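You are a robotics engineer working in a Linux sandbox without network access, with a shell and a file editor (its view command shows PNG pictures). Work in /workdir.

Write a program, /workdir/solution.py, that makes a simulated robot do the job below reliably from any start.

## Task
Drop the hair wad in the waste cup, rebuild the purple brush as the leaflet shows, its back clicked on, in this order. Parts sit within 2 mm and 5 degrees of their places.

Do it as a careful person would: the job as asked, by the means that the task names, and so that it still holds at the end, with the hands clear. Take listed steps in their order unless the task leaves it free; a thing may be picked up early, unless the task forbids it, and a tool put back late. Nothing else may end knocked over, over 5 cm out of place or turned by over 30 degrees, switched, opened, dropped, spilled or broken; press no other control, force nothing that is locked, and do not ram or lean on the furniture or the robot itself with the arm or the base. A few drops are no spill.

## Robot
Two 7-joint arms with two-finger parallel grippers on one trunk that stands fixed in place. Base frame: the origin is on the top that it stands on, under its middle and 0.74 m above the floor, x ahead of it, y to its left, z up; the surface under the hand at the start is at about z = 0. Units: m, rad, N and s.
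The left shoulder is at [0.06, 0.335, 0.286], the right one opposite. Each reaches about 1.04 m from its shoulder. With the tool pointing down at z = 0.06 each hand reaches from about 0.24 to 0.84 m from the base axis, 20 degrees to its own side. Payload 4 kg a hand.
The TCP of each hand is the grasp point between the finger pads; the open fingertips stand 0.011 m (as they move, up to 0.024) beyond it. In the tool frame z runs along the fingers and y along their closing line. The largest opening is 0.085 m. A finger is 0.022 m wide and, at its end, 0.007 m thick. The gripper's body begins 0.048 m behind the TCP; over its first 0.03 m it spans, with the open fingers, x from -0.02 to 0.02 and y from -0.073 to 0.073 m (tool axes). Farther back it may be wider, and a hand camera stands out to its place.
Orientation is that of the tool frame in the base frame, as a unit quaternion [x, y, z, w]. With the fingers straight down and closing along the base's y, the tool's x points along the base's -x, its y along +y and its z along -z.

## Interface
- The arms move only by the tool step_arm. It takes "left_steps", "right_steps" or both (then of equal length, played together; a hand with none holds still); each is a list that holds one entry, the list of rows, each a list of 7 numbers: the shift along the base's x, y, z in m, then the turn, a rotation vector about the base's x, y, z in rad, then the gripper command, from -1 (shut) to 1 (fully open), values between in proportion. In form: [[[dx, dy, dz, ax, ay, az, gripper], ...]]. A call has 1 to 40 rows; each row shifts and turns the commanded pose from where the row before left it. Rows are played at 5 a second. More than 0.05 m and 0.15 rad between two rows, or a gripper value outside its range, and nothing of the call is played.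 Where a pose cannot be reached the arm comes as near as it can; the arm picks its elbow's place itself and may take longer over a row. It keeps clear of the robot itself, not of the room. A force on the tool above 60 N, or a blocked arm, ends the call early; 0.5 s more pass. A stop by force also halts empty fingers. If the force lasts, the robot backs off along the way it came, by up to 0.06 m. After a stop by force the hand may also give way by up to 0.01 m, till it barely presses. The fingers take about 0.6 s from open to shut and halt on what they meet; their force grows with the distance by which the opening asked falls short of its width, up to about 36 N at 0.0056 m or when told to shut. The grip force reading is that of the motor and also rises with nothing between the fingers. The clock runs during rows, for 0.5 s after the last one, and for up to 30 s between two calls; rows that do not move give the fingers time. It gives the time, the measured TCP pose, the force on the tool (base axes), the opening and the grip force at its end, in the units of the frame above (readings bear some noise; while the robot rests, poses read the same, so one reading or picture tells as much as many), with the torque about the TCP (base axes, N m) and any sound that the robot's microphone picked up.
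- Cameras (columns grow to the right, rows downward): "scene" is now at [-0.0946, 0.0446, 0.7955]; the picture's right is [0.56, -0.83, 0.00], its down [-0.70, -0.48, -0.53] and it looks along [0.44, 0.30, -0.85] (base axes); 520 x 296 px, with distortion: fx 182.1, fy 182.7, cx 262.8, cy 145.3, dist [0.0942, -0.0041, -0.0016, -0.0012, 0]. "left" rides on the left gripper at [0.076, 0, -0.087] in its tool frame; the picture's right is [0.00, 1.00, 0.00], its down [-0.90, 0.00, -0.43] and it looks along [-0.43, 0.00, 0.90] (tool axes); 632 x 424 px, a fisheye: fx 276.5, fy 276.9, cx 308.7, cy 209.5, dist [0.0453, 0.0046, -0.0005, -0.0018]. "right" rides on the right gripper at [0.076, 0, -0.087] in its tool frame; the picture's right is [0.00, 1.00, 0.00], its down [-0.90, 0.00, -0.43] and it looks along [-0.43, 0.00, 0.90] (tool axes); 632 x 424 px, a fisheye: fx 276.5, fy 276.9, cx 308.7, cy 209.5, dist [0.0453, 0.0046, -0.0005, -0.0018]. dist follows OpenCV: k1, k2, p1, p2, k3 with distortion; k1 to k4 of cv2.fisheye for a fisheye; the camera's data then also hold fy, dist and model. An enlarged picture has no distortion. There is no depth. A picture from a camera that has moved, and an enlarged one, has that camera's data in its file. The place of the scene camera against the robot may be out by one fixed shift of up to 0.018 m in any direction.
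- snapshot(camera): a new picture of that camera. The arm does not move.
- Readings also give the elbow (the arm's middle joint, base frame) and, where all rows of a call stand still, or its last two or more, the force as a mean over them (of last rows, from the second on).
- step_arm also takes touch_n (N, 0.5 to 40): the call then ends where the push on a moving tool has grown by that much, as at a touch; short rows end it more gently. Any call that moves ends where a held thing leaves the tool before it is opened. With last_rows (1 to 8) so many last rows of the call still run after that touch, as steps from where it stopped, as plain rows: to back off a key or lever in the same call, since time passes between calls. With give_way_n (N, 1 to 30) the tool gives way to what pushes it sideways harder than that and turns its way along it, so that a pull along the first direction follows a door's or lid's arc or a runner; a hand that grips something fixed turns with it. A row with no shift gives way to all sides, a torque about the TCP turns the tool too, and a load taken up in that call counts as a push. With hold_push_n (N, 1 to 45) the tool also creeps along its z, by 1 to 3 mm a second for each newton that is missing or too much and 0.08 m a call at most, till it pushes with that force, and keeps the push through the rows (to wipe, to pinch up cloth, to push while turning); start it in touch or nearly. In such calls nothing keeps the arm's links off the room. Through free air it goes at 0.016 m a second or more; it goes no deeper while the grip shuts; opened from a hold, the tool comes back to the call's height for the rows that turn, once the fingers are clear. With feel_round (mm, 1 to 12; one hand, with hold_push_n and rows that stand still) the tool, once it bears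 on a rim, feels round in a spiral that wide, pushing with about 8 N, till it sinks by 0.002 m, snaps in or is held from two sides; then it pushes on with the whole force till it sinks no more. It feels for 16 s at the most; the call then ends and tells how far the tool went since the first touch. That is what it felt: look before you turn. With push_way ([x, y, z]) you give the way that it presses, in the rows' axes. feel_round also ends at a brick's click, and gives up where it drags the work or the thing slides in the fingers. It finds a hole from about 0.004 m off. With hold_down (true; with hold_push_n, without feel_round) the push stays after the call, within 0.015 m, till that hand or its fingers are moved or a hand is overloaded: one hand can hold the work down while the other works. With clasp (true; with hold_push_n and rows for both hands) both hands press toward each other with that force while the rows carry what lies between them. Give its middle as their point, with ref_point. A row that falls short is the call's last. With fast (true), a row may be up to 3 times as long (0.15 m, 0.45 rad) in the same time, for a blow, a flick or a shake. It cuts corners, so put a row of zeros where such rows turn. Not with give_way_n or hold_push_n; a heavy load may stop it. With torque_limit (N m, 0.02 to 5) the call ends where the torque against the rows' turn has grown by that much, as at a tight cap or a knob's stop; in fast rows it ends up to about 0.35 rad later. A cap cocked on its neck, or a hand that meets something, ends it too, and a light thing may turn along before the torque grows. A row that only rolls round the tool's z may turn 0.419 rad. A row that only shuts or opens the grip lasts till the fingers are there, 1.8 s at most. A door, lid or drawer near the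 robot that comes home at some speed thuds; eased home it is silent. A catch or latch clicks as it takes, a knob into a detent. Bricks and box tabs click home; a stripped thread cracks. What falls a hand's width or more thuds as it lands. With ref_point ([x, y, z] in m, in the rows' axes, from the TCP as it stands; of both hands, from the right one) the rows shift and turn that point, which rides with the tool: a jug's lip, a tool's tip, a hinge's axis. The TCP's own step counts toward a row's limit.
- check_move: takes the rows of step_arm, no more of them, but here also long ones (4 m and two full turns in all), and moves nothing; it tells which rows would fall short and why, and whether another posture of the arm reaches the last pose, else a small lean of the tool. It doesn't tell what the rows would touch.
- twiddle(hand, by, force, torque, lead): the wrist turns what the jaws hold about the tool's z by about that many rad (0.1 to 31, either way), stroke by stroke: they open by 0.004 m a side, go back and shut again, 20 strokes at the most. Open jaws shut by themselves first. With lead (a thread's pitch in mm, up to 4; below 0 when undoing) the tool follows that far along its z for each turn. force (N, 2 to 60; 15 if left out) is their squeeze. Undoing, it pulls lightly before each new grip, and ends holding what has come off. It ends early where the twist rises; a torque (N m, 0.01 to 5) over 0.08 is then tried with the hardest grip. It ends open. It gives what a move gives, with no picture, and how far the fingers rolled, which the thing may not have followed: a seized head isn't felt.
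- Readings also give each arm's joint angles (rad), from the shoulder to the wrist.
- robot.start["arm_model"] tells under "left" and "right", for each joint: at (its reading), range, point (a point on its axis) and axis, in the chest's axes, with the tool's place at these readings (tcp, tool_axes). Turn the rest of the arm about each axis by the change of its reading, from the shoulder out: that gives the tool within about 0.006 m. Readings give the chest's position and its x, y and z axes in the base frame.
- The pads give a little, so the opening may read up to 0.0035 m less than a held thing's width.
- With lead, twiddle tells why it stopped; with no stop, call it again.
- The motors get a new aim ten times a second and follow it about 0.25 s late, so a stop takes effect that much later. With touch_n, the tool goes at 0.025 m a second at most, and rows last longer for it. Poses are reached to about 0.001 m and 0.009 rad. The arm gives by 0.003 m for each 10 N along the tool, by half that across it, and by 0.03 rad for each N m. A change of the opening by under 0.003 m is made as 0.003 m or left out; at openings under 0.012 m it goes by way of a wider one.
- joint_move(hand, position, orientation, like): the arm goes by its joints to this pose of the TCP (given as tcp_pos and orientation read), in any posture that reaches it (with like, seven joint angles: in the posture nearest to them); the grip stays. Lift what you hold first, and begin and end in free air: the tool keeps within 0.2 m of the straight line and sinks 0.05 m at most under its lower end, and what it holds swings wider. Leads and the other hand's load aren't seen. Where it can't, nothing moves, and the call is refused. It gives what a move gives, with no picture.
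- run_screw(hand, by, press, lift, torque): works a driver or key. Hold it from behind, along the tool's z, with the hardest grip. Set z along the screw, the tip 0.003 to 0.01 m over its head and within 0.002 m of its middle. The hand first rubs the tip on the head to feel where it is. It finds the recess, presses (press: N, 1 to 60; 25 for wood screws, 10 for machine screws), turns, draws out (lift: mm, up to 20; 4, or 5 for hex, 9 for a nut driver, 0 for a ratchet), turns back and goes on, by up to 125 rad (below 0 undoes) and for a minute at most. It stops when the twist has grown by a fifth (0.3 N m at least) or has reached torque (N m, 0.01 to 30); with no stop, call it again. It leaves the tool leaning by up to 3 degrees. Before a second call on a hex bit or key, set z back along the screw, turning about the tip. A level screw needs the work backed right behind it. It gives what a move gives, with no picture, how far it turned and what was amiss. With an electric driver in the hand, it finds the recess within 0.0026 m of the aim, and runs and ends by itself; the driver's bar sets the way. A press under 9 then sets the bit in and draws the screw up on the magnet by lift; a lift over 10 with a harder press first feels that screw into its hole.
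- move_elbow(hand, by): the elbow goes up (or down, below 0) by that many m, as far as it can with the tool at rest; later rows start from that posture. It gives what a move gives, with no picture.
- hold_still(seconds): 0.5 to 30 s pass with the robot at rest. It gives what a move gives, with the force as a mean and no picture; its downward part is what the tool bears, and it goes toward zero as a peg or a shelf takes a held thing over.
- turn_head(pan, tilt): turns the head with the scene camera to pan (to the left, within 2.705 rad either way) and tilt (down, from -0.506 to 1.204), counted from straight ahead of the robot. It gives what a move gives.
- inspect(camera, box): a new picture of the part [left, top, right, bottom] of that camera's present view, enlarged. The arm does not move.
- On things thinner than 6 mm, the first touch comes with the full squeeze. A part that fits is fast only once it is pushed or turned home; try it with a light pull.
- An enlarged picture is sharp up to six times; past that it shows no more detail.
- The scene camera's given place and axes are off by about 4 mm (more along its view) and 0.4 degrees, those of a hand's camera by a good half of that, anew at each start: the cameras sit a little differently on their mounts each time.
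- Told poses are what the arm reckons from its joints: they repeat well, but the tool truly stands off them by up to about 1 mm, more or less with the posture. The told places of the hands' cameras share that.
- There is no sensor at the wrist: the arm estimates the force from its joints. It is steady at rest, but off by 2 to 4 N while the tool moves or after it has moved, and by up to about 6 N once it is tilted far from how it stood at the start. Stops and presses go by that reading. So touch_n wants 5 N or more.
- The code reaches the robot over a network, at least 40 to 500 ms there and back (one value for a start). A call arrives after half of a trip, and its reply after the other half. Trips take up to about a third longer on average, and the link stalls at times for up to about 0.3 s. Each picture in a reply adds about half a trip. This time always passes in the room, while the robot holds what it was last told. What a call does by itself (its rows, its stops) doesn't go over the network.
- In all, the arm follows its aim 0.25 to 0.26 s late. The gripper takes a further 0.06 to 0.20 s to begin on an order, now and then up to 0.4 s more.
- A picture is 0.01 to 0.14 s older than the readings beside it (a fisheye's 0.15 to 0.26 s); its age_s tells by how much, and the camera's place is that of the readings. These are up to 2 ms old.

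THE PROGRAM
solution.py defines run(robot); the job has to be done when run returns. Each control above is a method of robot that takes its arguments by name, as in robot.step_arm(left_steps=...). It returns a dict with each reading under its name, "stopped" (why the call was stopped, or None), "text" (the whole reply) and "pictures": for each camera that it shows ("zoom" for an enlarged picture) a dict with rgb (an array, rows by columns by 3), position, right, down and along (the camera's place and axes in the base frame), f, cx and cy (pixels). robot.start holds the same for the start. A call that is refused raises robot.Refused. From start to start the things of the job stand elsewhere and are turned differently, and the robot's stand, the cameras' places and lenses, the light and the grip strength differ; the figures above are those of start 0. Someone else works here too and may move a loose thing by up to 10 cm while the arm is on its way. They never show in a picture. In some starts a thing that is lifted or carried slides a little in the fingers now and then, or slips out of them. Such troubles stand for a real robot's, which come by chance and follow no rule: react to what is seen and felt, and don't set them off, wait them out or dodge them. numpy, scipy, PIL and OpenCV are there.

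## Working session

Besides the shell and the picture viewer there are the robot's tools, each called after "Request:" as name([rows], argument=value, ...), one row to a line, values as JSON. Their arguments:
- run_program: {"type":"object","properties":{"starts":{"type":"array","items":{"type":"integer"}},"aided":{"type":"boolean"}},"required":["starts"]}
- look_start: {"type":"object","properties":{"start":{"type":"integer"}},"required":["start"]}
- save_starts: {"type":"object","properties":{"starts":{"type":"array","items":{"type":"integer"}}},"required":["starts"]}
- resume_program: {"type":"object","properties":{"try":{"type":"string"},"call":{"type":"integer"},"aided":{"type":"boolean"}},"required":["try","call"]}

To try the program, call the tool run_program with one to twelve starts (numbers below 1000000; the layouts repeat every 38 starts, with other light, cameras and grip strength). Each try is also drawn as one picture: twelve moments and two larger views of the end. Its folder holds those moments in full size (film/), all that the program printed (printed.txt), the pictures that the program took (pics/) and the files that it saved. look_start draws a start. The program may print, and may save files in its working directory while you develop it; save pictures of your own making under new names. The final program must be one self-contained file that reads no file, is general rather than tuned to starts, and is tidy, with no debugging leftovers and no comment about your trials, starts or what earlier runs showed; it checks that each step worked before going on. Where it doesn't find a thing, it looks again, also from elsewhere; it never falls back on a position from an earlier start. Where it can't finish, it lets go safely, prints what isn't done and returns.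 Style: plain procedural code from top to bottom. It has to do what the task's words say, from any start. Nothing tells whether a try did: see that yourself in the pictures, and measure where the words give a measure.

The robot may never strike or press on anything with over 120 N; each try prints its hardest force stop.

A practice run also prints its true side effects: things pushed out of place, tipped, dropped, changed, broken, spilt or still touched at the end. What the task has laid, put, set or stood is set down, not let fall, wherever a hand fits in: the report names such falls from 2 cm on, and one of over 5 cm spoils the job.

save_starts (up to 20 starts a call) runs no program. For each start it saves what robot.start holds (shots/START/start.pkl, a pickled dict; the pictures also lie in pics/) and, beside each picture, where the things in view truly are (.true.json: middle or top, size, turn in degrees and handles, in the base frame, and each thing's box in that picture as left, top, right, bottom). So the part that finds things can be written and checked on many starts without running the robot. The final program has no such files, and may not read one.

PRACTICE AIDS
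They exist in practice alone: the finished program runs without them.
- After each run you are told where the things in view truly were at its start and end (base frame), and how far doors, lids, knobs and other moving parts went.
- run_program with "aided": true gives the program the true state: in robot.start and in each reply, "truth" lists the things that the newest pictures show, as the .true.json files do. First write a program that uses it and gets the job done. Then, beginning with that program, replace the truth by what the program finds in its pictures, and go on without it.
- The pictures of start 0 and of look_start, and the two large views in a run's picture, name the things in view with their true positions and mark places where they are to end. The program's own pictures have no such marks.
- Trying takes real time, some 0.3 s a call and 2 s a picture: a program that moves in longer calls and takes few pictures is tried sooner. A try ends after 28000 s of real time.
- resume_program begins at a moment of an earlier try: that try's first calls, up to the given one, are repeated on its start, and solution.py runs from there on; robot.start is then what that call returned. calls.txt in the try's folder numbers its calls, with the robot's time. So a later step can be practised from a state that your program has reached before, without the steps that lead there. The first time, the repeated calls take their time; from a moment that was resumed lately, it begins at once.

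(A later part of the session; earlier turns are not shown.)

```bash
cd /workdir; cat src/a_base.py src/b_see.py
```

```text
"""Drop the hair wad in the waste cup, then rebuild the purple brush: cushion, ten pin rows, back.

A pose is a pair (position, rotation matrix) in the base frame. A thing's own x runs along its
length and its z is up. Lengths are in m; angles are in degrees where they are written as numbers.
"""
import cv2
import numpy as np
from scipy.ndimage import gaussian_filter1d
from scipy.optimize import least_squares
from scipy.spatial.transform import Rotation

UP = np.array([0.0, 0.0, 1.0])
DOWN = np.diag([-1.0, 1.0, -1.0])
SHOULDER = {"left": np.array([0.06, 0.33, 0.286]), "right": np.array([0.06, -0.33, 0.286])}
WRIST = 0.3095                                  # from the wrist's centre to the TCP
NEAREST, FARTHEST = 0.252, 0.72                 # the wrist's reach from its shoulder
CAMERA = np.array([0.076, 0.0, -0.087])         # a hand camera's place in the tool frame

BOARD_TOP = 0.012
HALF = {"cushion": (0.0455, 0.026, 0.008), "back": (0.049, 0.029, 0.007), "row": (0.041, 0.002, 0.0155),
        "brush": (0.112, 0.022, 0.017), "wad": (0.041, 0.024, 0.011), "cup": (0.052, 0.052, 0.055)}
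# Per thing: how high over its support it is looked for, and the least score that counts as seen.
LOOKS = {"frame": (0.028, 0.5), "cushion": (0.011, 0.4), "back": (0.008, 0.55), "row": (0.031, 0.25),
         "brush": (0.014, 0.42), "wad": (0.012, 0.4), "cup": (0.055, 0.4)}
NECK, WAD_ON_BRUSH = np.array([-0.012, 0.0, 0.0]), np.array([0.073, 0.0, 0.025])    # in the brush's frame
GRIPS = {"cushion": (0.04, 0.056), "back": (0.05, 0.062), "row": (0.002, 0.0055), "brush": (0.013, 0.028),
         "wad": (0.03, 0.058)}                  # the openings that show a thing to be held
LEAN = 12                                       # the left hand's lean over the frame, to keep its wrist in reach
REST = {"left": np.array([0.34, 0.6, 0.25]), "right": np.array([0.32, -0.36, 0.25])}

SEEN = {}                                       # each thing's pose as last seen
NOW = {}                                        # the newest readings
OPENING = {"left": 0.085, "right": 0.085}       # the openings last asked for
MOUNT = {"left": np.zeros(6), "right": np.zeros(6)}     # each hand camera's shift and turn on its mount


class Setback(Exception):
    """A step went wrong; the hand holds nothing that it shouldn't, and the step may be tried again."""


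# ---------------------------------------------------------------- poses

def turn(vector):
    return Rotation.from_rotvec(vector).as_matrix()


def turn_between(a, b):
    return Rotation.from_matrix(b @ a.T).as_rotvec()


def yawed(degrees):
    return turn(UP * np.radians(degrees))


def yaw_of(R):
    return np.degrees(np.arctan2(R[1, 0], R[0, 0]))


def tilt_of(R):
    return np.degrees(np.arccos(np.clip(R[2, 2], -1, 1)))


def leaning(degrees):
    """The tool over a thing, closing across it, with the camera and the wrist toward its +x."""
    return yawed(180) @ turn([0, -np.radians(degrees), 0]) @ DOWN


def at(pose, points):
    """Points of a pose's own frame in the base frame."""
    return np.asarray(points, float) @ pose[1].T + pose[0]


def within(pose, points):
    """Points of the base frame in a pose's own frame."""
    return (np.asarray(points, float) - pose[0]) @ pose[1]


def shifted(pose, by):
    return pose[0] + by, pose[1]


def nudged(pose, change):
    """A pose shifted and turned in its own axes by six numbers."""
    return at(pose, change[:3]), pose[1] @ turn(change[3:])


# ---------------------------------------------------------------- arms

def tcp(hand):
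    return np.array(NOW[hand + "_tcp_pos"], float), Rotation.from_quat(NOW[hand + "_orientation"]).as_matrix()


def wrist(hand, pose):
    return at(pose, [0, 0, -WRIST]) - SHOULDER[hand]


def reach(hand, pose):
    return np.linalg.norm(wrist(hand, pose))


def bearing(hand, pose):
    return np.arctan2(*wrist(hand, pose)[1::-1])


def roll_and_lean(hand, pose):
    """The tool's turn about the vertical, wound as the last joint's range allows, and its lean."""
    axis = np.cross(-UP, pose[1][:, 2])
    sine = np.linalg.norm(axis)
    lean = axis * np.arctan2(sine, -pose[1][2, 2]) / max(sine, 1e-9)
    roll = np.radians(yaw_of(turn(-lean) @ pose[1] @ DOWN)) - bearing(hand, pose)
    return roll % (2 * np.pi) - 2 * np.pi + bearing(hand, pose), lean


def reachable(hand, pose):
    unwound = np.degrees(bearing(hand, pose) - roll_and_lean(hand, pose)[0])
    return NEAREST < reach(hand, pose) < FARTHEST and 15 < unwound < 345


def rows_between(hand, start, end, step):
    """Rows along a straight line, arched where the wrist would come too near its shoulder."""
    (roll0, lean0), (roll1, lean1) = roll_and_lean(hand, start), roll_and_lean(hand, end)
    nearest = min(NEAREST + 0.004, reach(hand, start), reach(hand, end))
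    swing = abs(roll1 - roll0) + np.linalg.norm(lean1 - lean0)
    count = int(max(np.linalg.norm(end[0] - start[0]) / step, swing / 0.14)) + 1
    while True:
        poses = [start]
        for t in np.arange(1, count) / count:
            R = turn(lean0 + t * (lean1 - lean0)) @ turn(UP * (roll0 + t * (roll1 - roll0))) @ DOWN
            pose = start[0] + t * (end[0] - start[0]), R
            while reach(hand, pose) < nearest - 0.001:
                pose = shifted(pose, 0.002 * UP)
            poses.append(pose)
        poses.append(end)
        rows = [np.r_[b[0] - a[0], turn_between(a[1], b[1])] for a, b in zip(poses, poses[1:])]
        if all(np.linalg.norm(row[:3]) < 0.049 and np.linalg.norm(row[3:]) < 0.148 for row in rows):
            return rows
        count += 1


def play(robot, hand, rows, **options):
    """Play rows; tell whether all of them ran."""
    command = float(np.clip(2 * OPENING[hand] / 0.085 - 1, -1, 1))
    rows = [[float(v) for v in row] + [command] for row in rows]
    for first in range(0, len(rows), 40):
        NOW.update(robot.step_arm(**{hand + "_steps": [rows[first:first + 40]]}, **options))
        if NOW["stopped"]:
            return False
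    return True


def go(robot, hand, *poses, step=0.04, **options):
    rows = []
    for start, end in zip((tcp(hand),) + poses, poses):
        rows += rows_between(hand, start, end, step)
    return play(robot, hand, rows, **options)


def grip(robot, hand, opening):
    OPENING[hand] = opening
    play(robot, hand, [np.zeros(6)])
    return NOW[hand + "_gripper_width"]


def unfold(robot, hand, pose):
    """Go to a pose in the plain, elbow-up posture."""
    side = -1 if hand == "left" else 1
    spin = np.pi - bearing(hand, pose) + roll_and_lean(hand, pose)[0]
    posture = [side * bearing(hand, pose), 0.2, 0.0, 1.7, 0.0, 1.25, side * spin]
    NOW.update(robot.joint_move(hand=hand, position=pose[0].tolist(), like=[float(q) for q in posture],
                                orientation=Rotation.from_matrix(pose[1]).as_quat().tolist()))


# ---------------------------------------------------------------- pictures

def camera_pose(picture):
    axes = np.c_[picture["right"], picture["down"], picture["along"]]
    return nudged((np.array(picture["position"]), axes), picture.get("mount", MOUNT[picture["hand"]]))


def project(picture, points):
    x, y, z = np.moveaxis(within(camera_pose(picture), points), -1, 0)
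    if picture.get("model") != "fisheye":
        return np.stack([picture["cx"] + picture["f"] * x / z, picture["cy"] + picture["f"] * y / z], -1)
    radius = np.hypot(x, y) + 1e-12
    angle = np.arctan2(radius, z)
    scale = angle * np.polyval(np.r_[picture["dist"][::-1], 1], angle ** 2) / radius
    return np.stack([picture["cx"] + picture["f"] * x * scale, picture["cy"] + picture["fy"] * y * scale], -1)


def colours(picture, pixels):
    """The colours at a two-dimensional array of pixel places."""
    return cv2.remap(picture["rgb"].astype(np.float32), pixels.astype(np.float32), None, cv2.INTER_LINEAR,
                     borderMode=cv2.BORDER_REPLICATE)


def in_view(picture, pixels):
    height, width = picture["rgb"].shape[:2]
    u, v = pixels[..., 0], pixels[..., 1]
    inside = (u > 2) & (v > 2) & (u < width - 3) & (v < height - 3)
    if picture.get("model") == "fisheye":
        inside &= np.hypot(u - picture["cx"], v - picture["cy"]) < 1.13 * picture["f"]
    return inside


def look(robot, hand):
    play(robot, hand, [np.zeros(6)])
    return dict(robot.snapshot(camera=hand)["pictures"][hand], hand=hand, tool=tcp(hand))


def look_closely(robot, hand, points):
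    """An enlarged picture round these points."""
    play(robot, hand, [np.zeros(6)])
    first = robot.start["pictures"][hand]
    then = np.array(robot.start[hand + "_tcp_pos"]), Rotation.from_quat(robot.start[hand + "_orientation"]).as_matrix()
    pixels = project(dict(first, hand=hand), at(then, within(tcp(hand), points)))
    size = np.array(first["rgb"].shape[1::-1])
    half = np.clip(np.ptp(pixels, axis=0).max() / 2 + 14, 53, size[1] / 2 - 1)
    middle = np.clip((pixels.min(0) + pixels.max(0)) / 2, half, size - half)
    box = [int(v) for v in np.r_[middle - half, middle + half]]
    return dict(robot.inspect(camera=hand, box=box)["pictures"]["zoom"], hand=hand, tool=tcp(hand))


# ---------------------------------------------------------------- finding things

def ramp(value, low, high):
    return np.clip((value - low) / (high - low), 0, 1).astype(np.float32)


def tint_map(picture, tint):
    """How much each pixel of a whole picture has a tint, from 0 to 1."""
    maps = picture.setdefault("maps", {})
    if not maps:
        red, green, blue = np.moveaxis(np.log(cv2.GaussianBlur(picture["rgb"].astype(np.float32), (0, 0), 0.7) + 4), -1, 0)
        red, blue = red - green, blue - green
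        light = green - cv2.medianBlur((40 * green).astype(np.uint8), 151) / 40
        grain = cv2.blur(np.abs(green - cv2.medianBlur(green, 5)), (7, 7))
        maps["red"] = ramp(red, 0.25, 0.45)
        maps["purple"] = ramp(np.minimum(red + blue, blue), -0.07, 0.13)
        maps["blue"] = ramp(blue - red, 0.1, 0.3)
        maps["yellow"] = ramp(blue, -0.2, -0.55) * ramp(blue, -0.85, -0.7) * ramp(light, -0.5, -0.1)
        maps["white"] = ramp(blue, -0.35, -0.05) * ramp(blue, 0.25, 0.15) * ramp(light, -0.5, 0.1)
        maps["hair"] = (ramp(light, -0.3, -0.7) * ramp(grain, 0.012, 0.03) * ramp(red - blue, 0.15, 0.3)
                        * ramp(red - blue, 1.0, 0.8))
        maps["litter"] = np.maximum.reduce([maps["red"], ramp(blue, 0.05, 0.15), ramp(blue, -0.5, -0.6), maps["hair"]])
    return maps[tint]


def slab(x, y, half_length, half_width, middle=0.0):
    return (np.abs(x - middle) <= half_length) & (np.abs(y) <= half_width)


def pattern(name, x, y):
    """Where a thing shows which tint, seen from above: (tint, area with it, area without it)."""
    if name == "brush":
        shaft = slab(x, y, 0.04, 0.011, -0.07) | slab(x, y, 0.007, 0.011, 0.012)
        band = slab(x, y, 0.015, 0.009, -0.012)
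        return [("yellow", shaft, slab(x, y, 0.07, 0.022, -0.05)), ("white", band, slab(x, y, 0.04, 0.018, -0.02))]
    if name == "cup":
        return [("blue", np.hypot(x, y) < 0.052, np.hypot(x, y) < 0.066)]
    if name == "frame":
        rim = slab(x, y, 0.049, 0.029) & ~slab(x, y, 0.043, 0.023)
        return [("purple", rim, slab(x, y, 0.056, 0.036)),
                ("purple", slab(x, y, 0.035, 0.011, -0.14), slab(x, y, 0.035, 0.025, -0.14))]
    tint, (length, width) = {"cushion": ("red", (0.0455, 0.026)), "back": ("purple", (0.049, 0.029)),
                             "wad": ("hair", (0.041, 0.024)), "row": ("white", (0.041, 0.002))}[name]
    margin = min(0.01, 2 * width)
    return [(tint, slab(x, y, length, width), slab(x, y, length + margin, width + margin))]


def match(picture, name, centre, span, yaws, step):
    """The best level pose for a thing's pattern within a span round a centre, and its score."""
    size = int({"brush": 0.125, "frame": 0.18}.get(name, 0.07) / step)
    count = int(span / step) + size
    x, y = np.mgrid[-count:count + 1, -count:count + 1] * step
    pixels = project(picture, centre + np.stack([x, y, 0 * x], -1)).astype(np.float32)
    seen = in_view(picture, pixels)
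    near = slice(count - size, count + size + 1)
    views = {tint: seen * cv2.remap(tint_map(picture, tint), pixels, None, cv2.INTER_LINEAR)
             for tint, _, _ in pattern(name, 0.0, 0.0)}
    best = -1.0, None
    for yaw in yaws:
        cos, sin = np.cos(np.radians(yaw)), np.sin(np.radians(yaw))
        parts = pattern(name, (cos * x + sin * y)[near, near], (cos * y - sin * x)[near, near])
        scores = 1.0
        for tint, inner, outer in parts:
            kernel = inner / inner.sum() - (outer & ~inner) / (outer & ~inner).sum()
            contrast = cv2.matchTemplate(views[tint], kernel.astype(np.float32), cv2.TM_CCORR)
            scores = scores * np.maximum(contrast, 0) ** (1 / len(parts))
        i, j = np.unravel_index(np.argmax(scores), scores.shape)
        if scores[i, j] > best[0]:
            best = scores[i, j], (centre + [x[i + size, 0], y[0, j + size], 0], yawed(yaw))
    return best


def search(picture, name, near, span):
    """The level pose of a thing that lies within a span of a point, or None where it is not seen."""
    height, least = LOOKS[name]
    turns = {"cup": 1, "brush": 360, "frame": 360}.get(name, 180)
    _, (place, R) = match(picture, name, np.r_[near[:2], floor(near) + height], span, range(0, turns, 5), 0.003)
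    ray = place - camera_pose(picture)[0]
    place = place + ray / ray[2] * (floor(place) + height - place[2])
    yaws = [0] if name == "cup" else yaw_of(R) + np.arange(-5, 5.1)
    score, pose = match(picture, name, place, 0.008, yaws, 0.001)
    return pose if score > least else None


# ---------------------------------------------------------------- measuring by edges

def outline(rings, eye, sides=(0, 1, 2, 3), hole=False):
    """Points on the silhouette of a stack of rectangles (half length, half width, height), seen from
    an eye in their own frame, each with its edge's direction and the way out of the material."""
    rings = np.array(rings)
    edges = []
    for side in sides:
        axis, sign = side % 2, 1 if side < 2 else -1
        slope = (rings[:, axis] - sign * eye[axis]) / (eye[2] - rings[:, 2])
        ring = rings[np.argmin(slope) if hole else np.argmax(slope)]
        out, along = sign * np.eye(3)[axis], np.eye(3)[1 - axis]
        for t in np.linspace(-1, 1, 24 if axis else 14) * (rings[:, 1 - axis].min() - 0.005):
            edges.append([out * ring[axis] + along * t + UP * ring[2], along, -out if hole else out])
    return edges


def edges_of(name, eye, opening):
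    """A thing's edges; the cushion is no wider than the opening of the fingers that squash it."""
    if name == "frame":
        edges = (outline([(0.049, 0.0292, 0.0)], eye, sides=(1, 3))
                 + outline([(0.0428, 0.024, 0.0), (0.0428, 0.024, -0.006)], eye, hole=True))
    elif name == "cushion":
        rings = np.array([(0.0457, 0.026, 0.008), (0.0457, 0.026, 0.0), (0.041, 0.0198, -0.008)])
        edges = outline(rings * [1, min(1.0, opening / 0.052), 1], eye)
    else:
        edges = outline([(0.0465, 0.0268, 0.007), (0.0478, 0.028, 0.0062), (0.0485, 0.0287, 0.004),
                         (0.0485, 0.0287, -0.007)], eye)
    return np.moveaxis(np.array(edges), 1, 0)


def edge_tint(name, rgb):
    red, green, blue = np.moveaxis(rgb, -1, 0)
    if name == "cushion":
        return (red - np.maximum(green, blue)) / (red + green + 20)
    return (blue - green) / (blue + green + 20)


def trace(picture, name, pose, edges, span):
    """For each edge point the pixel, within a span across the edge, where the thing's tint ends;
    with the picture's way across the edge there, and whether the edge is clear."""
    points, along, out = edges
    pixels = project(picture, at(pose, points))
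    tangent = project(picture, at(pose, points + 0.001 * along)) - pixels
    tangent /= np.linalg.norm(tangent, axis=1)[:, None]
    normal = tangent[:, ::-1] * [-1, 1]
    normal *= np.sign(np.sum(normal * (project(picture, at(pose, points + 0.001 * out)) - pixels), 1))[:, None]
    pitch = max(0.5, span * picture["f"] / np.linalg.norm(pose[0] - picture["position"]) / 14)
    offsets = np.arange(-26, 27) * pitch
    line = pixels[:, None] + offsets[:, None] * normal[:, None]
    profile = np.mean([colours(picture, line + k * tangent[:, None]) for k in (-3, -1.5, 0, 1.5, 3)], 0)
    tint = gaussian_filter1d(edge_tint(name, profile), 2, axis=1)
    drop = tint[:, 6:-18] - tint[:, 18:-6]
    index = np.argmax(drop, 1) + 12
    window = np.take_along_axis(profile, (index[:, None] + np.arange(-10, 11))[..., None], 1) ** 2.2
    outside = window[:, -3:].mean(1, keepdims=True)
    contrast = window[:, :3].mean(1, keepdims=True) - outside
    share = np.clip(np.sum((window - outside) * contrast, 2) / (np.sum(contrast ** 2, 2) + 1e-9), 0, 1)
    found = pixels + (offsets[index] + (share.sum(1) - 10.5) * pitch)[:, None] * normal
    return found, normal, (drop.max(1) > 0.05) & in_view(picture, found)


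def softened(misfits, span):
    """Misfits in units of their doubt, the large ones toned down. A whole edge is good to about 0.2 mm."""
    return misfits / (1 + (6 * misfits / span) ** 2) ** 0.25 / 0.001


def fit(pictures, name, guess, doubt, spans=(0.008, 0.004, 0.002, 0.001), mount_doubt=1e-6):
    """Fit a thing's pose, and the camera's place on its mount, to the thing's edges in pictures.
    The doubts are how far the guesses may be out. Gives the pose, the mount and the share of edge that fits."""
    start = np.r_[np.zeros(6), MOUNT[pictures[0]["hand"]]]
    doubts = np.r_[doubt, np.ones(6) * mount_doubt]
    state = start
    for span in spans:
        pose, traced = nudged(guess, state[:6]), []
        for picture in pictures:
            picture = dict(picture, mount=state[6:])
            edges = edges_of(name, within(pose, camera_pose(picture)[0]), picture.get("squeezed", 0.085))
            scale = np.linalg.norm(pose[0] - picture["position"]) / picture["f"]
            traced.append((picture, edges[0], scale) + trace(picture, name, pose, edges, span))

        def misfits(values):
            moved = nudged(guess, values[:6])
            return np.concatenate([
                scale * np.sum((project(dict(seen, mount=values[6:]), at(moved, points)) - found) * normal, 1)[clear]
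                for seen, points, scale, found, normal, clear in traced])

        state = least_squares(lambda values: np.r_[softened(misfits(values), span), (values - start) / doubts],
                              state, x_scale=np.minimum(doubts, 0.001)).x
    share = np.sum(np.abs(misfits(state)) < 0.0006) / sum(len(item[1]) for item in traced)
    return nudged(guess, state[:6]), state[6:], share
```

```bash
cd /workdir; cat src/c_plan.py src/d_wad.py
```

```text
# ---------------------------------------------------------------- the table and what is on it

def floor(points):
    """The height of the board, or of the table, under these points."""
    if "frame" not in SEEN:
        return BOARD_TOP
    off = np.abs(within(SEEN["frame"], points) - [-0.0445, -0.055, 0.0])
    return BOARD_TOP * ((off[..., 0] < 0.35) & (off[..., 1] < 0.12))


def holder(index):
    """The pose of a holder's top, with x pointing away from the frame."""
    return nudged(SEEN["frame"], np.array([0.0355 - 0.042 * index, -0.107, -0.015, 0, 0, -np.pi / 2]))


def handle():
    return shifted(SEEN["frame"], SEEN["frame"][1] @ [-0.115, 0.0, 0.003]), (0.066, 0.015, 0.009)


def obstacles(*but):
    """Boxes (pose, half sizes) round the fixtures and the loose things."""
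    frame = SEEN["frame"]
    boxes = [((at(frame, middle), frame[1]), half) for middle, half in [
        ([0.0, 0.0, -0.014], (0.055, 0.034, 0.014)),                # the cradle
        ([-0.13, 0.0, -0.014], (0.016, 0.021, 0.017)),              # the handle's rest
        ([-0.05, -0.4, 0.1], (0.3, 0.2, 0.15))]]                    # the leaflet
    boxes += [handle()] + [(holder(index), (0.045, 0.006, 0.018)) for index in range(10)]
    return boxes + [(pose, HALF[name]) for name, pose in SEEN.items() if name in HALF and name not in but]


def gap(points, boxes):
    """The least distance of points from boxes; below zero inside one."""
    return min(np.max(np.abs(within(pose, points)) - half, axis=1).min() for pose, half in boxes)


def block(half, count=9):
    """A grid of points that fills a box."""
    return np.stack(np.meshgrid(*[np.linspace(-1, 1, n) for n in (count, count, 3)]), -1).reshape(-1, 3) * half


def fingertip(opening):
    """How far the fingertips stand beyond the TCP."""
    return np.sqrt(0.057 ** 2 - (opening / 2 - 0.0063) ** 2) - 0.033


def fingers(opening):
    """Points on the fingers, which thicken away from their tips, in the tool frame."""
    return np.array([[x, side * (opening / 2 + y * (0.007 + 0.45 * back)), fingertip(opening) - back]
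                     for x in (-0.011, 0.0, 0.011) for side in (-1, 1) for y in (0.0, 0.5, 1.0)
                     for back in (0.0, 0.01, 0.02, 0.03, 0.045)])


def gripping(pose, point, lean, width):
    """The tool's pose with its fingertips, shut on this width, at a point of a thing."""
    R = pose[1] @ leaning(lean)
    return at(pose, point) - R[:, 2] * fingertip(width), R


def reversed_(pose):
    return pose[0], pose[1] @ yawed(180)


def carrying(held, pose):
    """The tool's pose that brings a thing, held at a pose in the tool frame, to a pose."""
    R = pose[1] @ held[1].T
    return pose[0] - R @ held[0], R


def relative(tool, pose):
    return within(tool, pose[0]), tool[1].T @ pose[1]


def best_grasp(hand, name, options, opening):
    """Of (cost, tool pose) options the cheapest that is in reach, with room for the fingers; or None."""
    boxes, ranked = obstacles(name), []
    for cost, tool in options:
        if reachable(hand, tool) and reachable(hand, nudged(tool, np.array([0, 0, -0.04, 0, 0, 0]))):
            room = min(gap(at(tool, fingers(opening) - [0, 0, back]), boxes) for back in (0.0, 0.015, 0.03))
            if room > 0.001:
                ranked.append((cost + 500 * max(0.0, 0.008 - room), tool))
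    return min(ranked, key=lambda item: item[0])[1] if ranked else None


# ---------------------------------------------------------------- moving about and looking round

def travel(robot, hand, pose, height=0.13):
    """Up to a height, across, and down to a pose."""
    here = tcp(hand)
    way = [shifted(end, UP * (height - end[0][2])) for end in (here, pose) if end[0][2] < height - 0.002]
    if not go(robot, hand, *way, pose):
        go(robot, hand, shifted(tcp(hand), 0.03 * UP))
        raise Setback(f"the {hand} arm was stopped on its way")


def rest(robot, hand):
    if np.linalg.norm(tcp(hand)[0] - REST[hand]) > 0.02:
        travel(robot, hand, (REST[hand], leaning(0)), 0.16)


def viewpoint(hand, pose, lean, distance):
    """The tool's pose that shows a thing clear of the fingers, from as near as the arm gets."""
    R = pose[1] @ leaning(lean)
    for far in np.arange(distance, 0.4, 0.01):
        tool = pose[0] - R @ (CAMERA + far * np.array([-0.26, 0.0, 0.966])), R
        if reachable(hand, tool):
            return far, tool
    return np.inf, None


def go_to_view(robot, hand, pose, distance):
    options = [(viewpoint(hand, end, lean, distance), lean) for end in (pose, reversed_(pose)) for lean in (12, 0, -15, 30)]
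    (far, tool), _ = min(options, key=lambda item: item[0][0] + 0.001 * abs(item[1] - 10))
    if tool is None:
        raise Setback(f"the {hand} hand can't get a view")
    travel(robot, hand, tool)


def survey(robot, names, spots=((0.335, 0.47), (0.335, 0.12), (0.4, 0.7), (0.45, -0.1), (0.27, 0.3), (0.45, 0.3))):
    """Look over the table from above, from one spot after another, till these things are seen."""
    for x, y in spots:
        missing = [name for name in names if name not in SEEN]
        if not missing:
            return
        rest(robot, "right")
        travel(robot, "left", (np.array([x, y, 0.3]), leaning(0)))
        picture = look(robot, "left")
        for name in missing:
            pose = search(picture, name, np.array([x, y, 0.0]), 0.3)
            if pose is not None:
                SEEN[name] = pose
    missing = [name for name in names if name not in SEEN]
    if missing:
        raise Setback("not found: " + ", ".join(missing))


def find(robot, hand, name, distance=0.2):
    """Look at a thing from close by, following it if it is not where it was."""
    survey(robot, [name])
    for _ in range(3):
        before = SEEN[name]
        go_to_view(robot, hand, before, distance)
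        pose = search(look(robot, hand), name, before[0], 0.13)
        if pose is None:
            break
        if name in ("cushion", "back", "wad") and pose[1][:, 0] @ before[1][:, 0] < 0:
            pose = reversed_(pose)
        SEEN[name] = pose
        if np.linalg.norm((pose[0] - before[0])[:2]) < 0.025:
            return pose
    del SEEN[name]
    raise Setback(f"lost sight of the {name}")


def calibrate(robot):
    """Find how the left camera sits on its mount, from views of the frame all round."""
    frame, pictures = SEEN["frame"], []
    for yaw, lean, distance, aside in (180, -10, 0.18, 0.0), (-90, 15, 0.17, -0.085), (-90, 15, 0.17, 0.085), (0, LEAN, 0.15, 0.0):
        tool = viewpoint("left", (at(frame, [aside, 0.0, 0.0]), frame[1] @ yawed(yaw)), lean, distance)[1]
        if tool is not None:
            travel(robot, "left", tool, 0.1)
            pictures.append(look_closely(robot, "left", at(frame, block((0.06, 0.04, 0.0)))))
    pose, mount, share = fit(pictures, "frame", frame, [0.01, 0.01, 0.0003, 0.001, 0.001, 0.05],
                             (0.006, 0.004, 0.002, 0.001, 0.001), np.array([0.003] * 3 + [0.004] * 3))
    if share < 0.6:
        del SEEN["frame"]
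        raise Setback("the views of the frame don't agree")
    SEEN["frame"], MOUNT["left"] = pose, mount


def free_spot(robot):
    """A bare place on the table beside the board, long enough for the brush, that both hands reach."""
    beside = at(SEEN["frame"], [-0.5, -0.18, 0.0]) * [1, 1, 0]
    rest(robot, "right")
    travel(robot, "left", (beside + [-0.03, 0.03, 0.27], leaning(0)))
    picture = look(robot, "left")
    offsets = sorted(((x, y) for x in np.arange(-0.08, 0.1, 0.02) for y in np.arange(-0.12, 0.03, 0.02)), key=np.linalg.norm)
    for x, y in offsets:
        spot = beside + [x, y, 0.0]
        area = spot + block((0.13, 0.07, 0.0), 30)
        pixels = project(picture, area)[None].astype(np.float32)
        littered = cv2.remap(tint_map(picture, "litter"), pixels, None, cv2.INTER_LINEAR) * in_view(picture, pixels)
        far_end = spot + [0.08, 0.0, 0.05], leaning(0)
        if littered.mean() < 0.004 and not floor(area).any() and reachable("left", far_end):
            return spot
    raise Setback("no free place on the table")


# ---------------------------------------------------------------- taking and putting down

def close_on(robot, hand, tool, opening, widths):
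    """Come down along the fingers to a tool pose and grip; the width must be within these bounds."""
    grip(robot, hand, opening)
    above = nudged(tool, np.array([0, 0, -0.04, 0, 0, 0]))
    travel(robot, hand, above, min(tcp(hand)[0][2], 0.13))
    go(robot, hand, tool, step=0.005, touch_n=7)
    if within(tool, tcp(hand)[0])[2] > -0.004 and widths[0] < grip(robot, hand, 0.0) < widths[1]:
        return
    let_go(robot, hand, opening)
    raise Setback(f"the {hand} hand missed its grip")


def holds(hand, widths):
    return widths[0] < NOW[hand + "_gripper_width"] < widths[1]


def let_go(robot, hand, opening):
    grip(robot, hand, opening)
    go(robot, hand, nudged(tcp(hand), np.array([0, 0, -0.045, 0, 0, 0])), step=0.015)


def set_down(robot, hand, tool, opening):
    """Lower what is held to a tool pose, or till it touches, and let go."""
    go(robot, hand, shifted(tool, 0.012 * UP), step=0.005, touch_n=8)
    go(robot, hand, shifted(tool, -0.006 * UP), step=0.002, touch_n=6)
    let_go(robot, hand, opening)


# ---------------------------------------------------------------- the hair wad

def take_neck(robot, hand, brush, leans):
    options = [(cost, gripping(pose, NECK * sign - UP * (0.009 - 0.00016 * abs(lean)), lean, 0.02))
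               for cost, (pose, sign, lean) in enumerate(leans)]
    tool = best_grasp(hand, "brush", options, 0.05)
    if tool is None:
        raise Setback("no room to grip the brush")
    close_on(robot, hand, tool, 0.05, GRIPS["brush"])


def move_brush(robot, brush, goal):
    """Carry the yellow brush by its neck to a pose."""
    take_neck(robot, "left", brush, [(brush, 1, 0), (brush, 1, 15), (brush, 1, -15), (reversed_(brush), -1, 0)])
    here = tcp("left")
    there = carrying(relative(here, brush), goal)
    carry(robot, "left", "brush", shifted(there, 0.04 * UP), 0.105)
    set_down(robot, "left", there, 0.05)
    SEEN["brush"] = goal


def carry(robot, hand, name, pose, height):
    """Travel with a thing in the hand; it counts as unseen from here on."""
    SEEN.pop(name, None)
    travel(robot, hand, pose, height)
    if not holds(hand, GRIPS[name]):
        raise Setback(f"the {name} slipped out")


def wad_on(picture, brush):
    return match(picture, "wad", at(brush, WAD_ON_BRUSH), 0.012, [yaw_of(brush[1])], 0.002)[0] > LOOKS["wad"][1]


def pull_wad(robot, brush):
    """The right hand holds the brush down while the left lifts the wad off it."""
    travel(robot, "left", (at(brush, [0.12, 0.1, 0.15]), leaning(0)))
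    take_neck(robot, "right", brush, [(reversed_(brush), -1, 25)])
    try:
        tool = gripping(brush, WAD_ON_BRUSH * [1, 1, 0] + 0.014 * UP, 0, 0.049)
        close_on(robot, "left", tool, 0.085, GRIPS["wad"])
        go(robot, "left", shifted(tool, 0.05 * UP), step=0.005)
    finally:
        let_go(robot, "right", 0.05)
        rest(robot, "right")


def take_loose_wad(robot):
    wad = find(robot, "left", "wad")
    options = [(abs(lean) / 10, gripping(end, -0.008 * UP, lean, 0.049))
               for end in (wad, reversed_(wad)) for lean in (0, 15, -15, 30, -30)]
    tool = best_grasp("left", "wad", options, 0.08)
    if tool is None:
        raise Setback("no room to grip the wad")
    close_on(robot, "left", tool, 0.08, GRIPS["wad"])


def wad_in_cup(robot):
    cup = find(robot, "left", "cup")
    picture = look(robot, "left")
    pixels = project(picture, cup[0] - 0.03 * UP + block((0.025, 0.025, 0.0), 20))[None].astype(np.float32)
    return cv2.remap(tint_map(picture, "blue"), pixels, None, cv2.INTER_LINEAR).mean() < 0.6


def drop_wad(robot):
    carry(robot, "left", "wad", shifted(tcp("left"), 0.01 * UP), 0.0)
    cup = find(robot, "left", "cup", 0.22)
    tool = np.r_[cup[0][:2], floor(cup[0]) + 0.078], tcp("left")[1]
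    carry(robot, "left", "wad", shifted(tool, 0.03 * UP), 0.12)
    go(robot, "left", tool, step=0.005, touch_n=6)
    let_go(robot, "left", 0.065)


def bin_wad(robot, home):
    """One go at getting the wad, from wherever it is, into the cup. Notes the brush's own place."""
    brush = find(robot, "left", "brush", 0.26)
    if wad_on(look(robot, "left"), brush):
        if not home or floor(brush[0]) or abs(yaw_of(brush[1])) > 20:
            spot = free_spot(robot)
            brush = find(robot, "left", "brush", 0.26)
            home[:] = home or [brush]
            move_brush(robot, brush, (spot + UP * LOOKS["brush"][0], np.eye(3)))
            brush = find(robot, "left", "brush", 0.26)
        pull_wad(robot, brush)
        drop_wad(robot)
    elif not wad_in_cup(robot):
        take_loose_wad(robot)
        drop_wad(robot)
    if not wad_in_cup(robot):
        raise Setback("the wad is not in the cup")


def return_brush(robot, home):
    for moved in (False, True):
        brush = find(robot, "left", "brush", 0.26)
        if np.linalg.norm((brush[0] - home[0])[:2]) < 0.02 and brush[1][:, 0] @ home[1][:, 0] > 0.97:
            return
        if not moved:
            move_brush(robot, brush, home)
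    raise Setback("the yellow brush is not back in its place")
```

```bash
cd /workdir; cat src/e_parts.py src/f_rows.py src/x5.py src/dev.py src/xlib.py; cat tools/build.sh
```

```text
# ---------------------------------------------------------------- the cushion and the back

def measure(robot, hand, name, guess, doubt, spans=(0.008, 0.004, 0.002, 0.001)):
    """A thing's full pose from one enlarged picture, or None where its edges don't fit."""
    picture = look_closely(robot, hand, at(guess, block((0.06, 0.04, 0.008))))
    if OPENING[hand] < NOW[hand + "_gripper_width"] - 0.001:
        picture["squeezed"] = NOW[hand + "_gripper_width"]
    pose, _, share = fit([picture], name, guess, doubt, spans)
    return pose if share > 0.55 else None


def lying(robot, hand, name):
    """The pose of a part that lies about, maybe tilted over the board's edge."""
    pose = measure(robot, hand, name, find(robot, hand, name, 0.17), [0.01, 0.01, 0.01, 0.2, 0.2, 0.1])
    if pose is None:
        raise Setback(f"the {name} is not clear to see")
    underside = at(pose, block(HALF[name]) * [0.9, 0.8, 0] - UP * HALF[name][2])
    hover = np.min(underside[:, 2] - floor(underside))
    SEEN[name] = shifted(pose, -hover * UP) if abs(hover) < 0.008 else pose
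    return SEEN[name]


def part_grasps(name, pose, leans, offsets):
    height = {"cushion": 0.0035, "back": -0.001}[name]
    return [(abs(lean - leans[0]) / 20 + abs(offset) * 50, gripping(end, [offset, 0, height], lean, 2 * HALF[name][1]))
            for end in (pose, reversed_(pose)) for lean in leans for offset in offsets]


def lift_part(robot, hand, name, pose):
    """Lift a gripped part, drawing it out first where it lies under the handle."""
    go(robot, hand, shifted(tcp(hand), 0.002 * UP), step=0.002)
    if gap(at(pose, block(HALF[name], 21)) + 0.02 * UP, [handle()]) < 0.005:
        go(robot, hand, shifted(tcp(hand), -0.025 * SEEN["frame"][1][:, 0]), step=0.005, touch_n=8)
    go(robot, hand, shifted(tcp(hand), 0.03 * UP), step=0.01)


def lay_out(robot, name):
    """Lay a part level on the free table, lengthwise as the frame lies."""
    spot = free_spot(robot) + UP * HALF[name][2], SEEN["frame"][1]
    hand = "right" if reach("right", gripping(SEEN[name], [0, 0, 0], 0, 0.05)) < 0.7 else "left"
    rest(robot, "left" if hand == "right" else "right")
    pose = lying(robot, hand, name)
    opening = 2 * HALF[name][1] + 0.016
    tool = best_grasp(hand, name, part_grasps(name, pose, (0, 12, -12, 24, -24), np.arange(-3, 4) * 0.009), opening)
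    if tool is None:
        raise Setback(f"no room to grip the {name}")
    close_on(robot, hand, tool, opening, GRIPS[name])
    held = relative(tcp(hand), pose)
    there = max((carrying(held, end) for end in (spot, reversed_(spot))), key=lambda tool: reachable(hand, tool))
    lift_part(robot, hand, name, pose)
    carry(robot, hand, name, shifted(there, 0.03 * UP), 0.1)
    set_down(robot, hand, there, opening)
    SEEN[name] = spot
    rest(robot, "right")


def take_part(robot, name):
    """Get a part into the left hand, held as it is to be put in; gives its pose in the tool frame."""
    opening = 2 * HALF[name][1] + 0.016
    for _ in range(2):
        survey(robot, [name])
        if best_grasp("left", name, part_grasps(name, SEEN[name], [LEAN], [0.0]), opening) is not None:
            rest(robot, "right")
            pose = lying(robot, "left", name)
            tool = best_grasp("left", name, part_grasps(name, pose, [LEAN], [0.0]), opening)
            if tool is not None and tilt_of(pose[1]) < 5:
                close_on(robot, "left", tool, opening, GRIPS[name])
                pose = pose if pose[1][:, 0] @ tool[1][:, 0] > 0 else reversed_(pose)
                held = relative(tcp("left"), pose)
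                lift_part(robot, "left", name, pose)
                return held
        lay_out(robot, name)
    raise Setback(f"the {name} does not lie so that the left hand can take it")


def in_reach(tool):
    """A pose of the left tool, raised as far as its wrist needs."""
    while reach("left", tool) < NEAREST + 0.004:
        tool = shifted(tool, 0.005 * UP)
    return tool


def steady(robot, tool):
    """Bring the left tool to a pose as exactly as the arm allows."""
    for _ in range(5):
        go(robot, "left", tool, step=0.01)
        ends = [[-0.04, 0, 0.045], [0.04, 0, 0.045]]
        if np.abs(at(tcp("left"), ends) - at(tool, ends))[:, :2].max() < 0.0006:
            return


def sink(robot, tool, rise, slack):
    """Lower what the left hand holds from a height straight to a tool pose; where it is caught more
    than a slack short of that, try again a little to either side. Tells whether it got there."""
    for x, y in (0, 0), (0, 0), (0, 0.7), (0, -0.7), (1.2, 0), (-1.2, 0), (0, 1.2), (0, -1.2):
        aside = shifted(tool, SEEN["frame"][1] @ [x / 1000, y / 1000, 0])
        steady(robot, shifted(aside, rise * UP))
        go(robot, "left", aside, step=0.002, touch_n=7)
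        if tcp("left")[0][2] - tool[0][2] < slack:
            return True
    return False


def put_in(robot, name, held, seat):
    """Bring the part in the left hand to its seat on the frame and let go."""
    aside = in_reach(carrying(held, shifted(seat, SEEN["frame"][1] @ [0.0, 0.075, 0.04])))
    carry(robot, "left", name, aside, 0.105)
    pose = measure(robot, "left", name, (at(tcp("left"), held[0]), tcp("left")[1] @ held[1]),
                   [0.003, 0.001, 0.002, 0.02, 0.05, 0.02])
    tool = carrying(held if pose is None else relative(tcp("left"), pose), seat)
    go(robot, "left", in_reach(shifted(tool, 0.03 * UP)))
    sink(robot, shifted(tool, -0.001 * UP), 0.011, 0.003 if name == "cushion" else 0.006)
    SEEN[name] = seat
    let_go(robot, "left", 2 * HALF[name][1] + 0.012)


def seated(robot, name, seat):
    """The part's pose if it sits in its seat, else None."""
    travel(robot, "left", in_reach(gripping(seat, [0.02, 0.0, 0.04], LEAN, 0.05)), 0.0)
    pose = measure(robot, "left", name, seat, [0.003, 0.003, 0.003, 0.05, 0.05, 0.03], (0.004, 0.002, 0.001))
    if pose is not None and np.abs(within(seat, at(pose, block(HALF[name], 2))) - block(HALF[name], 2)).max() < 0.002:
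        return pose
    return None


def fit_cushion(robot):
    seat = SEEN["frame"]
    put_in(robot, "cushion", take_part(robot, "cushion"), seat)
    pose = seated(robot, "cushion", seat)
    if pose is None:
        raise Setback("the cushion does not sit in the frame")
    SEEN["cushion"] = measure(robot, "left", "cushion", seat, [0.002, 0.002, 0.0002, 0.001, 0.001, 0.02], (0.002, 0.001))


def press(robot, point, force):
    """Press straight down with the shut fingertips; tells whether a click was heard."""
    grip(robot, "left", 0.0)
    tool = gripping((point, SEEN["frame"][1]), [-0.0108, 0.0, 0.0023], LEAN, 0.0)
    travel(robot, "left", shifted(tool, 0.015 * UP), 0.0)
    go(robot, "left", shifted(tool, -0.014 * UP), step=0.001, touch_n=force)
    log(NOW['text'][:60],[k for k in NOW if 'left' not in k and 'right' not in k],NOW['left_force'],tcp('left')[0]-tool[0])
    heard = "click" in NOW["text"]
    go(robot, "left", shifted(tool, 0.02 * UP), step=0.01)
    return heard


def fit_back(robot):
    seat = shifted(SEEN["frame"], HALF["back"][2] * UP)
    put_in(robot, "back", take_part(robot, "back"), seat)
    log(seated(robot, "back", seat))
    log(press(robot, at(seat, [0, 0, 0.007]), 35))
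    grip(robot, "left", 0.085)
    log(seated(robot, "back", seat))


# ---------------------------------------------------------------- the pin rows

def slot(index):
    """The pose of the top of a row that sits in a slot; the first slot is the nearest to the robot."""
    return shifted(SEEN["cushion"], SEEN["cushion"][1] @ [0.0, 0.0043 * (4.5 - index), 0.008])


def take_row(robot, index):
    """Take the row out of a holder; gives its pose in the tool frame."""
    expected = shifted(holder(index), 0.018 * UP)
    grip(robot, "left", 0.02)
    travel(robot, "left", in_reach(gripping(expected, [0.02, 0.0, 0.03], LEAN, 0.004)), 0.09)
    yaws = yaw_of(expected[1]) + np.arange(-3, 3.1, 0.5)
    score, row = match(look(robot, "left"), "row", expected[0], 0.006, yaws, 0.0004)
    log('row',index,round(score,2),_f(row))
    if score < LOOKS["row"][1]:
        return None
    tool = gripping(row, [0.0, 0.0, -0.005], LEAN, 0.004)
    close_on(robot, "left", tool, 0.02, GRIPS["row"])
    reached = within(row, tcp("left")[0] + row[0] - tool[0]) * [1, 0, 1]
    go(robot, "left", shifted(tool, 0.025 * UP), step=0.01)
    return relative(shifted(tool, row[1] @ reached), row)


def fit_row(robot, index):
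    held = take_row(robot, index)
    tool = carrying(held, slot(index))
    carry(robot, "left", "row", shifted(tool, 0.04 * UP), 0.11)
    pts=lambda: at(tcp('left'),at(held,[[.041,0,0],[-.041,0,0],[.037,0,-.031]]))
    keep('a%d'%index,dict(look_closely(robot,'left',pts()),held=held)); p=at(tcp('left'),at(held,[0,0,-.0155])); log('  inhand',np.round(p*1000,1),near(p))
    ok=sink(robot, shifted(tool, 0.010 * UP), 0.021, 0.005)
    grip(robot, "left", 0.012)
    go(robot, "left", shifted(tool, 0.03 * UP), step=0.01)
    travel(robot, "left", in_reach(gripping(SEEN["cushion"], [0.04, 0.035, 0.05], LEAN, 0.004)), 0.0)
    keep('v%d'%index,dict(look_closely(robot,'left',at(SEEN['cushion'],block((.05,.03,.01)))),cushion=SEEN['cushion'])); log('  placed',ok,np.round(slot(index)[0]*1000,1),near(slot(index)[0]-.0155*UP),T('cushion'))


def run(robot):
    NOW.update(robot.start)
    unfold(robot,'right',(REST['right'],leaning(0)))
    unfold(robot,'left',(np.array([0.335,0.47,0.30]),leaning(0)))
    survey(robot,['frame','brush','cup','cushion','back'])
    calibrate(robot)
    home=[]
    persist(robot,bin_wad,home,tries=3)
    persist(robot,return_brush,home[0],tries=3)
    persist(robot,fit_cushion,tries=3)
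    for i in range(10):
        try: fit_row(robot,i)
        except Setback as e: log('ROW',i,e); keep('lost%d'%i,look(robot,'left')); log(T('row'))
    persist(robot,fit_back,tries=2)
    grip(robot,'left',.085); rest(robot,'left')

# ======== dev hooks
import json, sys, time
def _f(p): return None if p is None else '[%.1f %.1f %.1f] y%.1f t%.1f'%(*(p[0]*1000),yaw_of(p[1]),tilt_of(p[1]))
TRUE={}; WALL={}
def T(name):
    key={'cushion':'cushion','back':'brush back','brush':'hairbrush','wad':'wad','cup':'cup','frame':'handle','row':'pin row'}[name]
    return [(t.get('centre'),t.get('yaw'),t.get('tilt')) for k,v in TRUE.items() if key in k for t in v]
class Spy:
    def __init__(s,r): s.r=r; s.start=r.start; s.Refused=r.Refused; s.n=0
    def __getattr__(s,k):
        f=getattr(s.r,k)
        def g(**a):
            t0=time.time(); r=f(**a); s.n+=1; WALL[k]=WALL.get(k,0)+time.time()-t0
            if r.get('pictures'):
                d={}
                for t in r.get('truth',[]): d.setdefault(t['name'],[]).append(t)
                for n,v in d.items():
                    if n!="pin row" and n in TRUE and "centre" in v[0] and "centre" in TRUE[n][0] and np.abs(np.array(v[0]["centre"])-TRUE[n][0]["centre"]).max()>0.0015: log("   moved #%d"%s.n,n,TRUE[n][0]['centre'],v[0]['centre'],v[0].get('yaw'),v[0].get('tilt'))
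                TRUE.update(d)
            if r.get('heard'): log('  #%d heard'%s.n,r['heard'])
            if r.get('stopped'): log('  #%d stop'%s.n,r['stopped'][28:70],r['left_tcp_pos'],r['right_tcp_pos'][2])
            for l in r['text'].split('\n'):
                if 'sound' in l.lower() or 'click' in l.lower() or 'thud' in l.lower() or 'short' in l.lower(): log('  #%d'%s.n,l[:150])
            return r
        return g
LOG=open('log.txt','w')
def log(*a): LOG.write(' '.join(str(x) for x in a)+'\n'); LOG.flush()
def wrap(name,show):
    f=globals()[name]
    def g(*a,**k):
        try: r=f(*a,**k)
        except Setback as e:
            log('SETBACK in',name,e); raise
        log('#%d t%.0f'%(SPY.n,NOW['clock']),name,show(a,r)); return r
    globals()[name]=g
_match=match
def match(*a):
    r=_match(*a); LAST[0]=r[0]; return r
LAST=[0]
wrap('search',lambda a,r:'%s %s s%.2f T%s'%(a[1],_f(r),LAST[0],T(a[1])[:1] if a[1]!='row' else ''))
wrap('fit',lambda a,r:'%s %s share %.2f %s T%s'%(a[1],_f(r[0]),r[2],np.round(r[1]*1000,1) if len(a[0])>1 else '',T(a[1])[:1]))
wrap('close_on',lambda a,r:'%s %s w%s'%(a[1],_f(tcp(a[1])),NOW[a[1]+'_gripper_width']))
wrap('free_spot',lambda a,r:np.round(r,3))
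wrap('wad_on',lambda a,r:'%s %.2f'%(r,LAST[0]))
wrap('wad_in_cup',lambda a,r:'%s T%s'%(r,T('wad')))
wrap('lying',lambda a,r:_f(r))
_run=run
def run(robot):
    global SPY
    SPY=Spy(robot)
    try: _run(SPY)
    finally: log('wall',{k:round(v) for k,v in WALL.items()},'cpu',round(time.process_time())); pickle.dump((SEEN,MOUNT),open('state.pkl','wb'))
import pickle
def restore(robot,run,opening=0.0):
    NOW.update(robot.start); robot.start=pickle.load(open('/workdir/shots/0/start.pkl','rb'))
    s,m=pickle.load(open('/workdir/runs/%s/state.pkl'%run,'rb')); SEEN.update(s); MOUNT.update(m); OPENING['left']=opening
def err(tool):
    p,R=tcp('left'); return np.r_[p-tool[0],turn_between(tool[1],R)]
def show(tag,e): log(tag,np.round(e[:3]*1000,1),np.round(e[3:]*1000))
def keep(name,pic): pickle.dump({k:v for k,v in pic.items() if k!='maps'},open(name+'.pkl','wb')); cv2.imwrite(name+'.png',pic['rgb'][...,::-1])
def persist(robot, step, *arguments, tries=4):
    for _ in range(tries):
        try:
            return step(robot, *arguments)
        except Setback as setback:
            last = setback
    raise last
def near(p): return min(T('row'),key=lambda t:np.linalg.norm(np.array(t[0])-p)) if T('row') else None
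#!/bin/bash
# usage: build.sh last-file... ; always starts with the base files
cd /workdir/src; cat a_base.py b_see.py c_plan.py d_wad.py e_parts.py f_rows.py "$@" > ../solution.py; python3 -m py_compile ../solution.py
```

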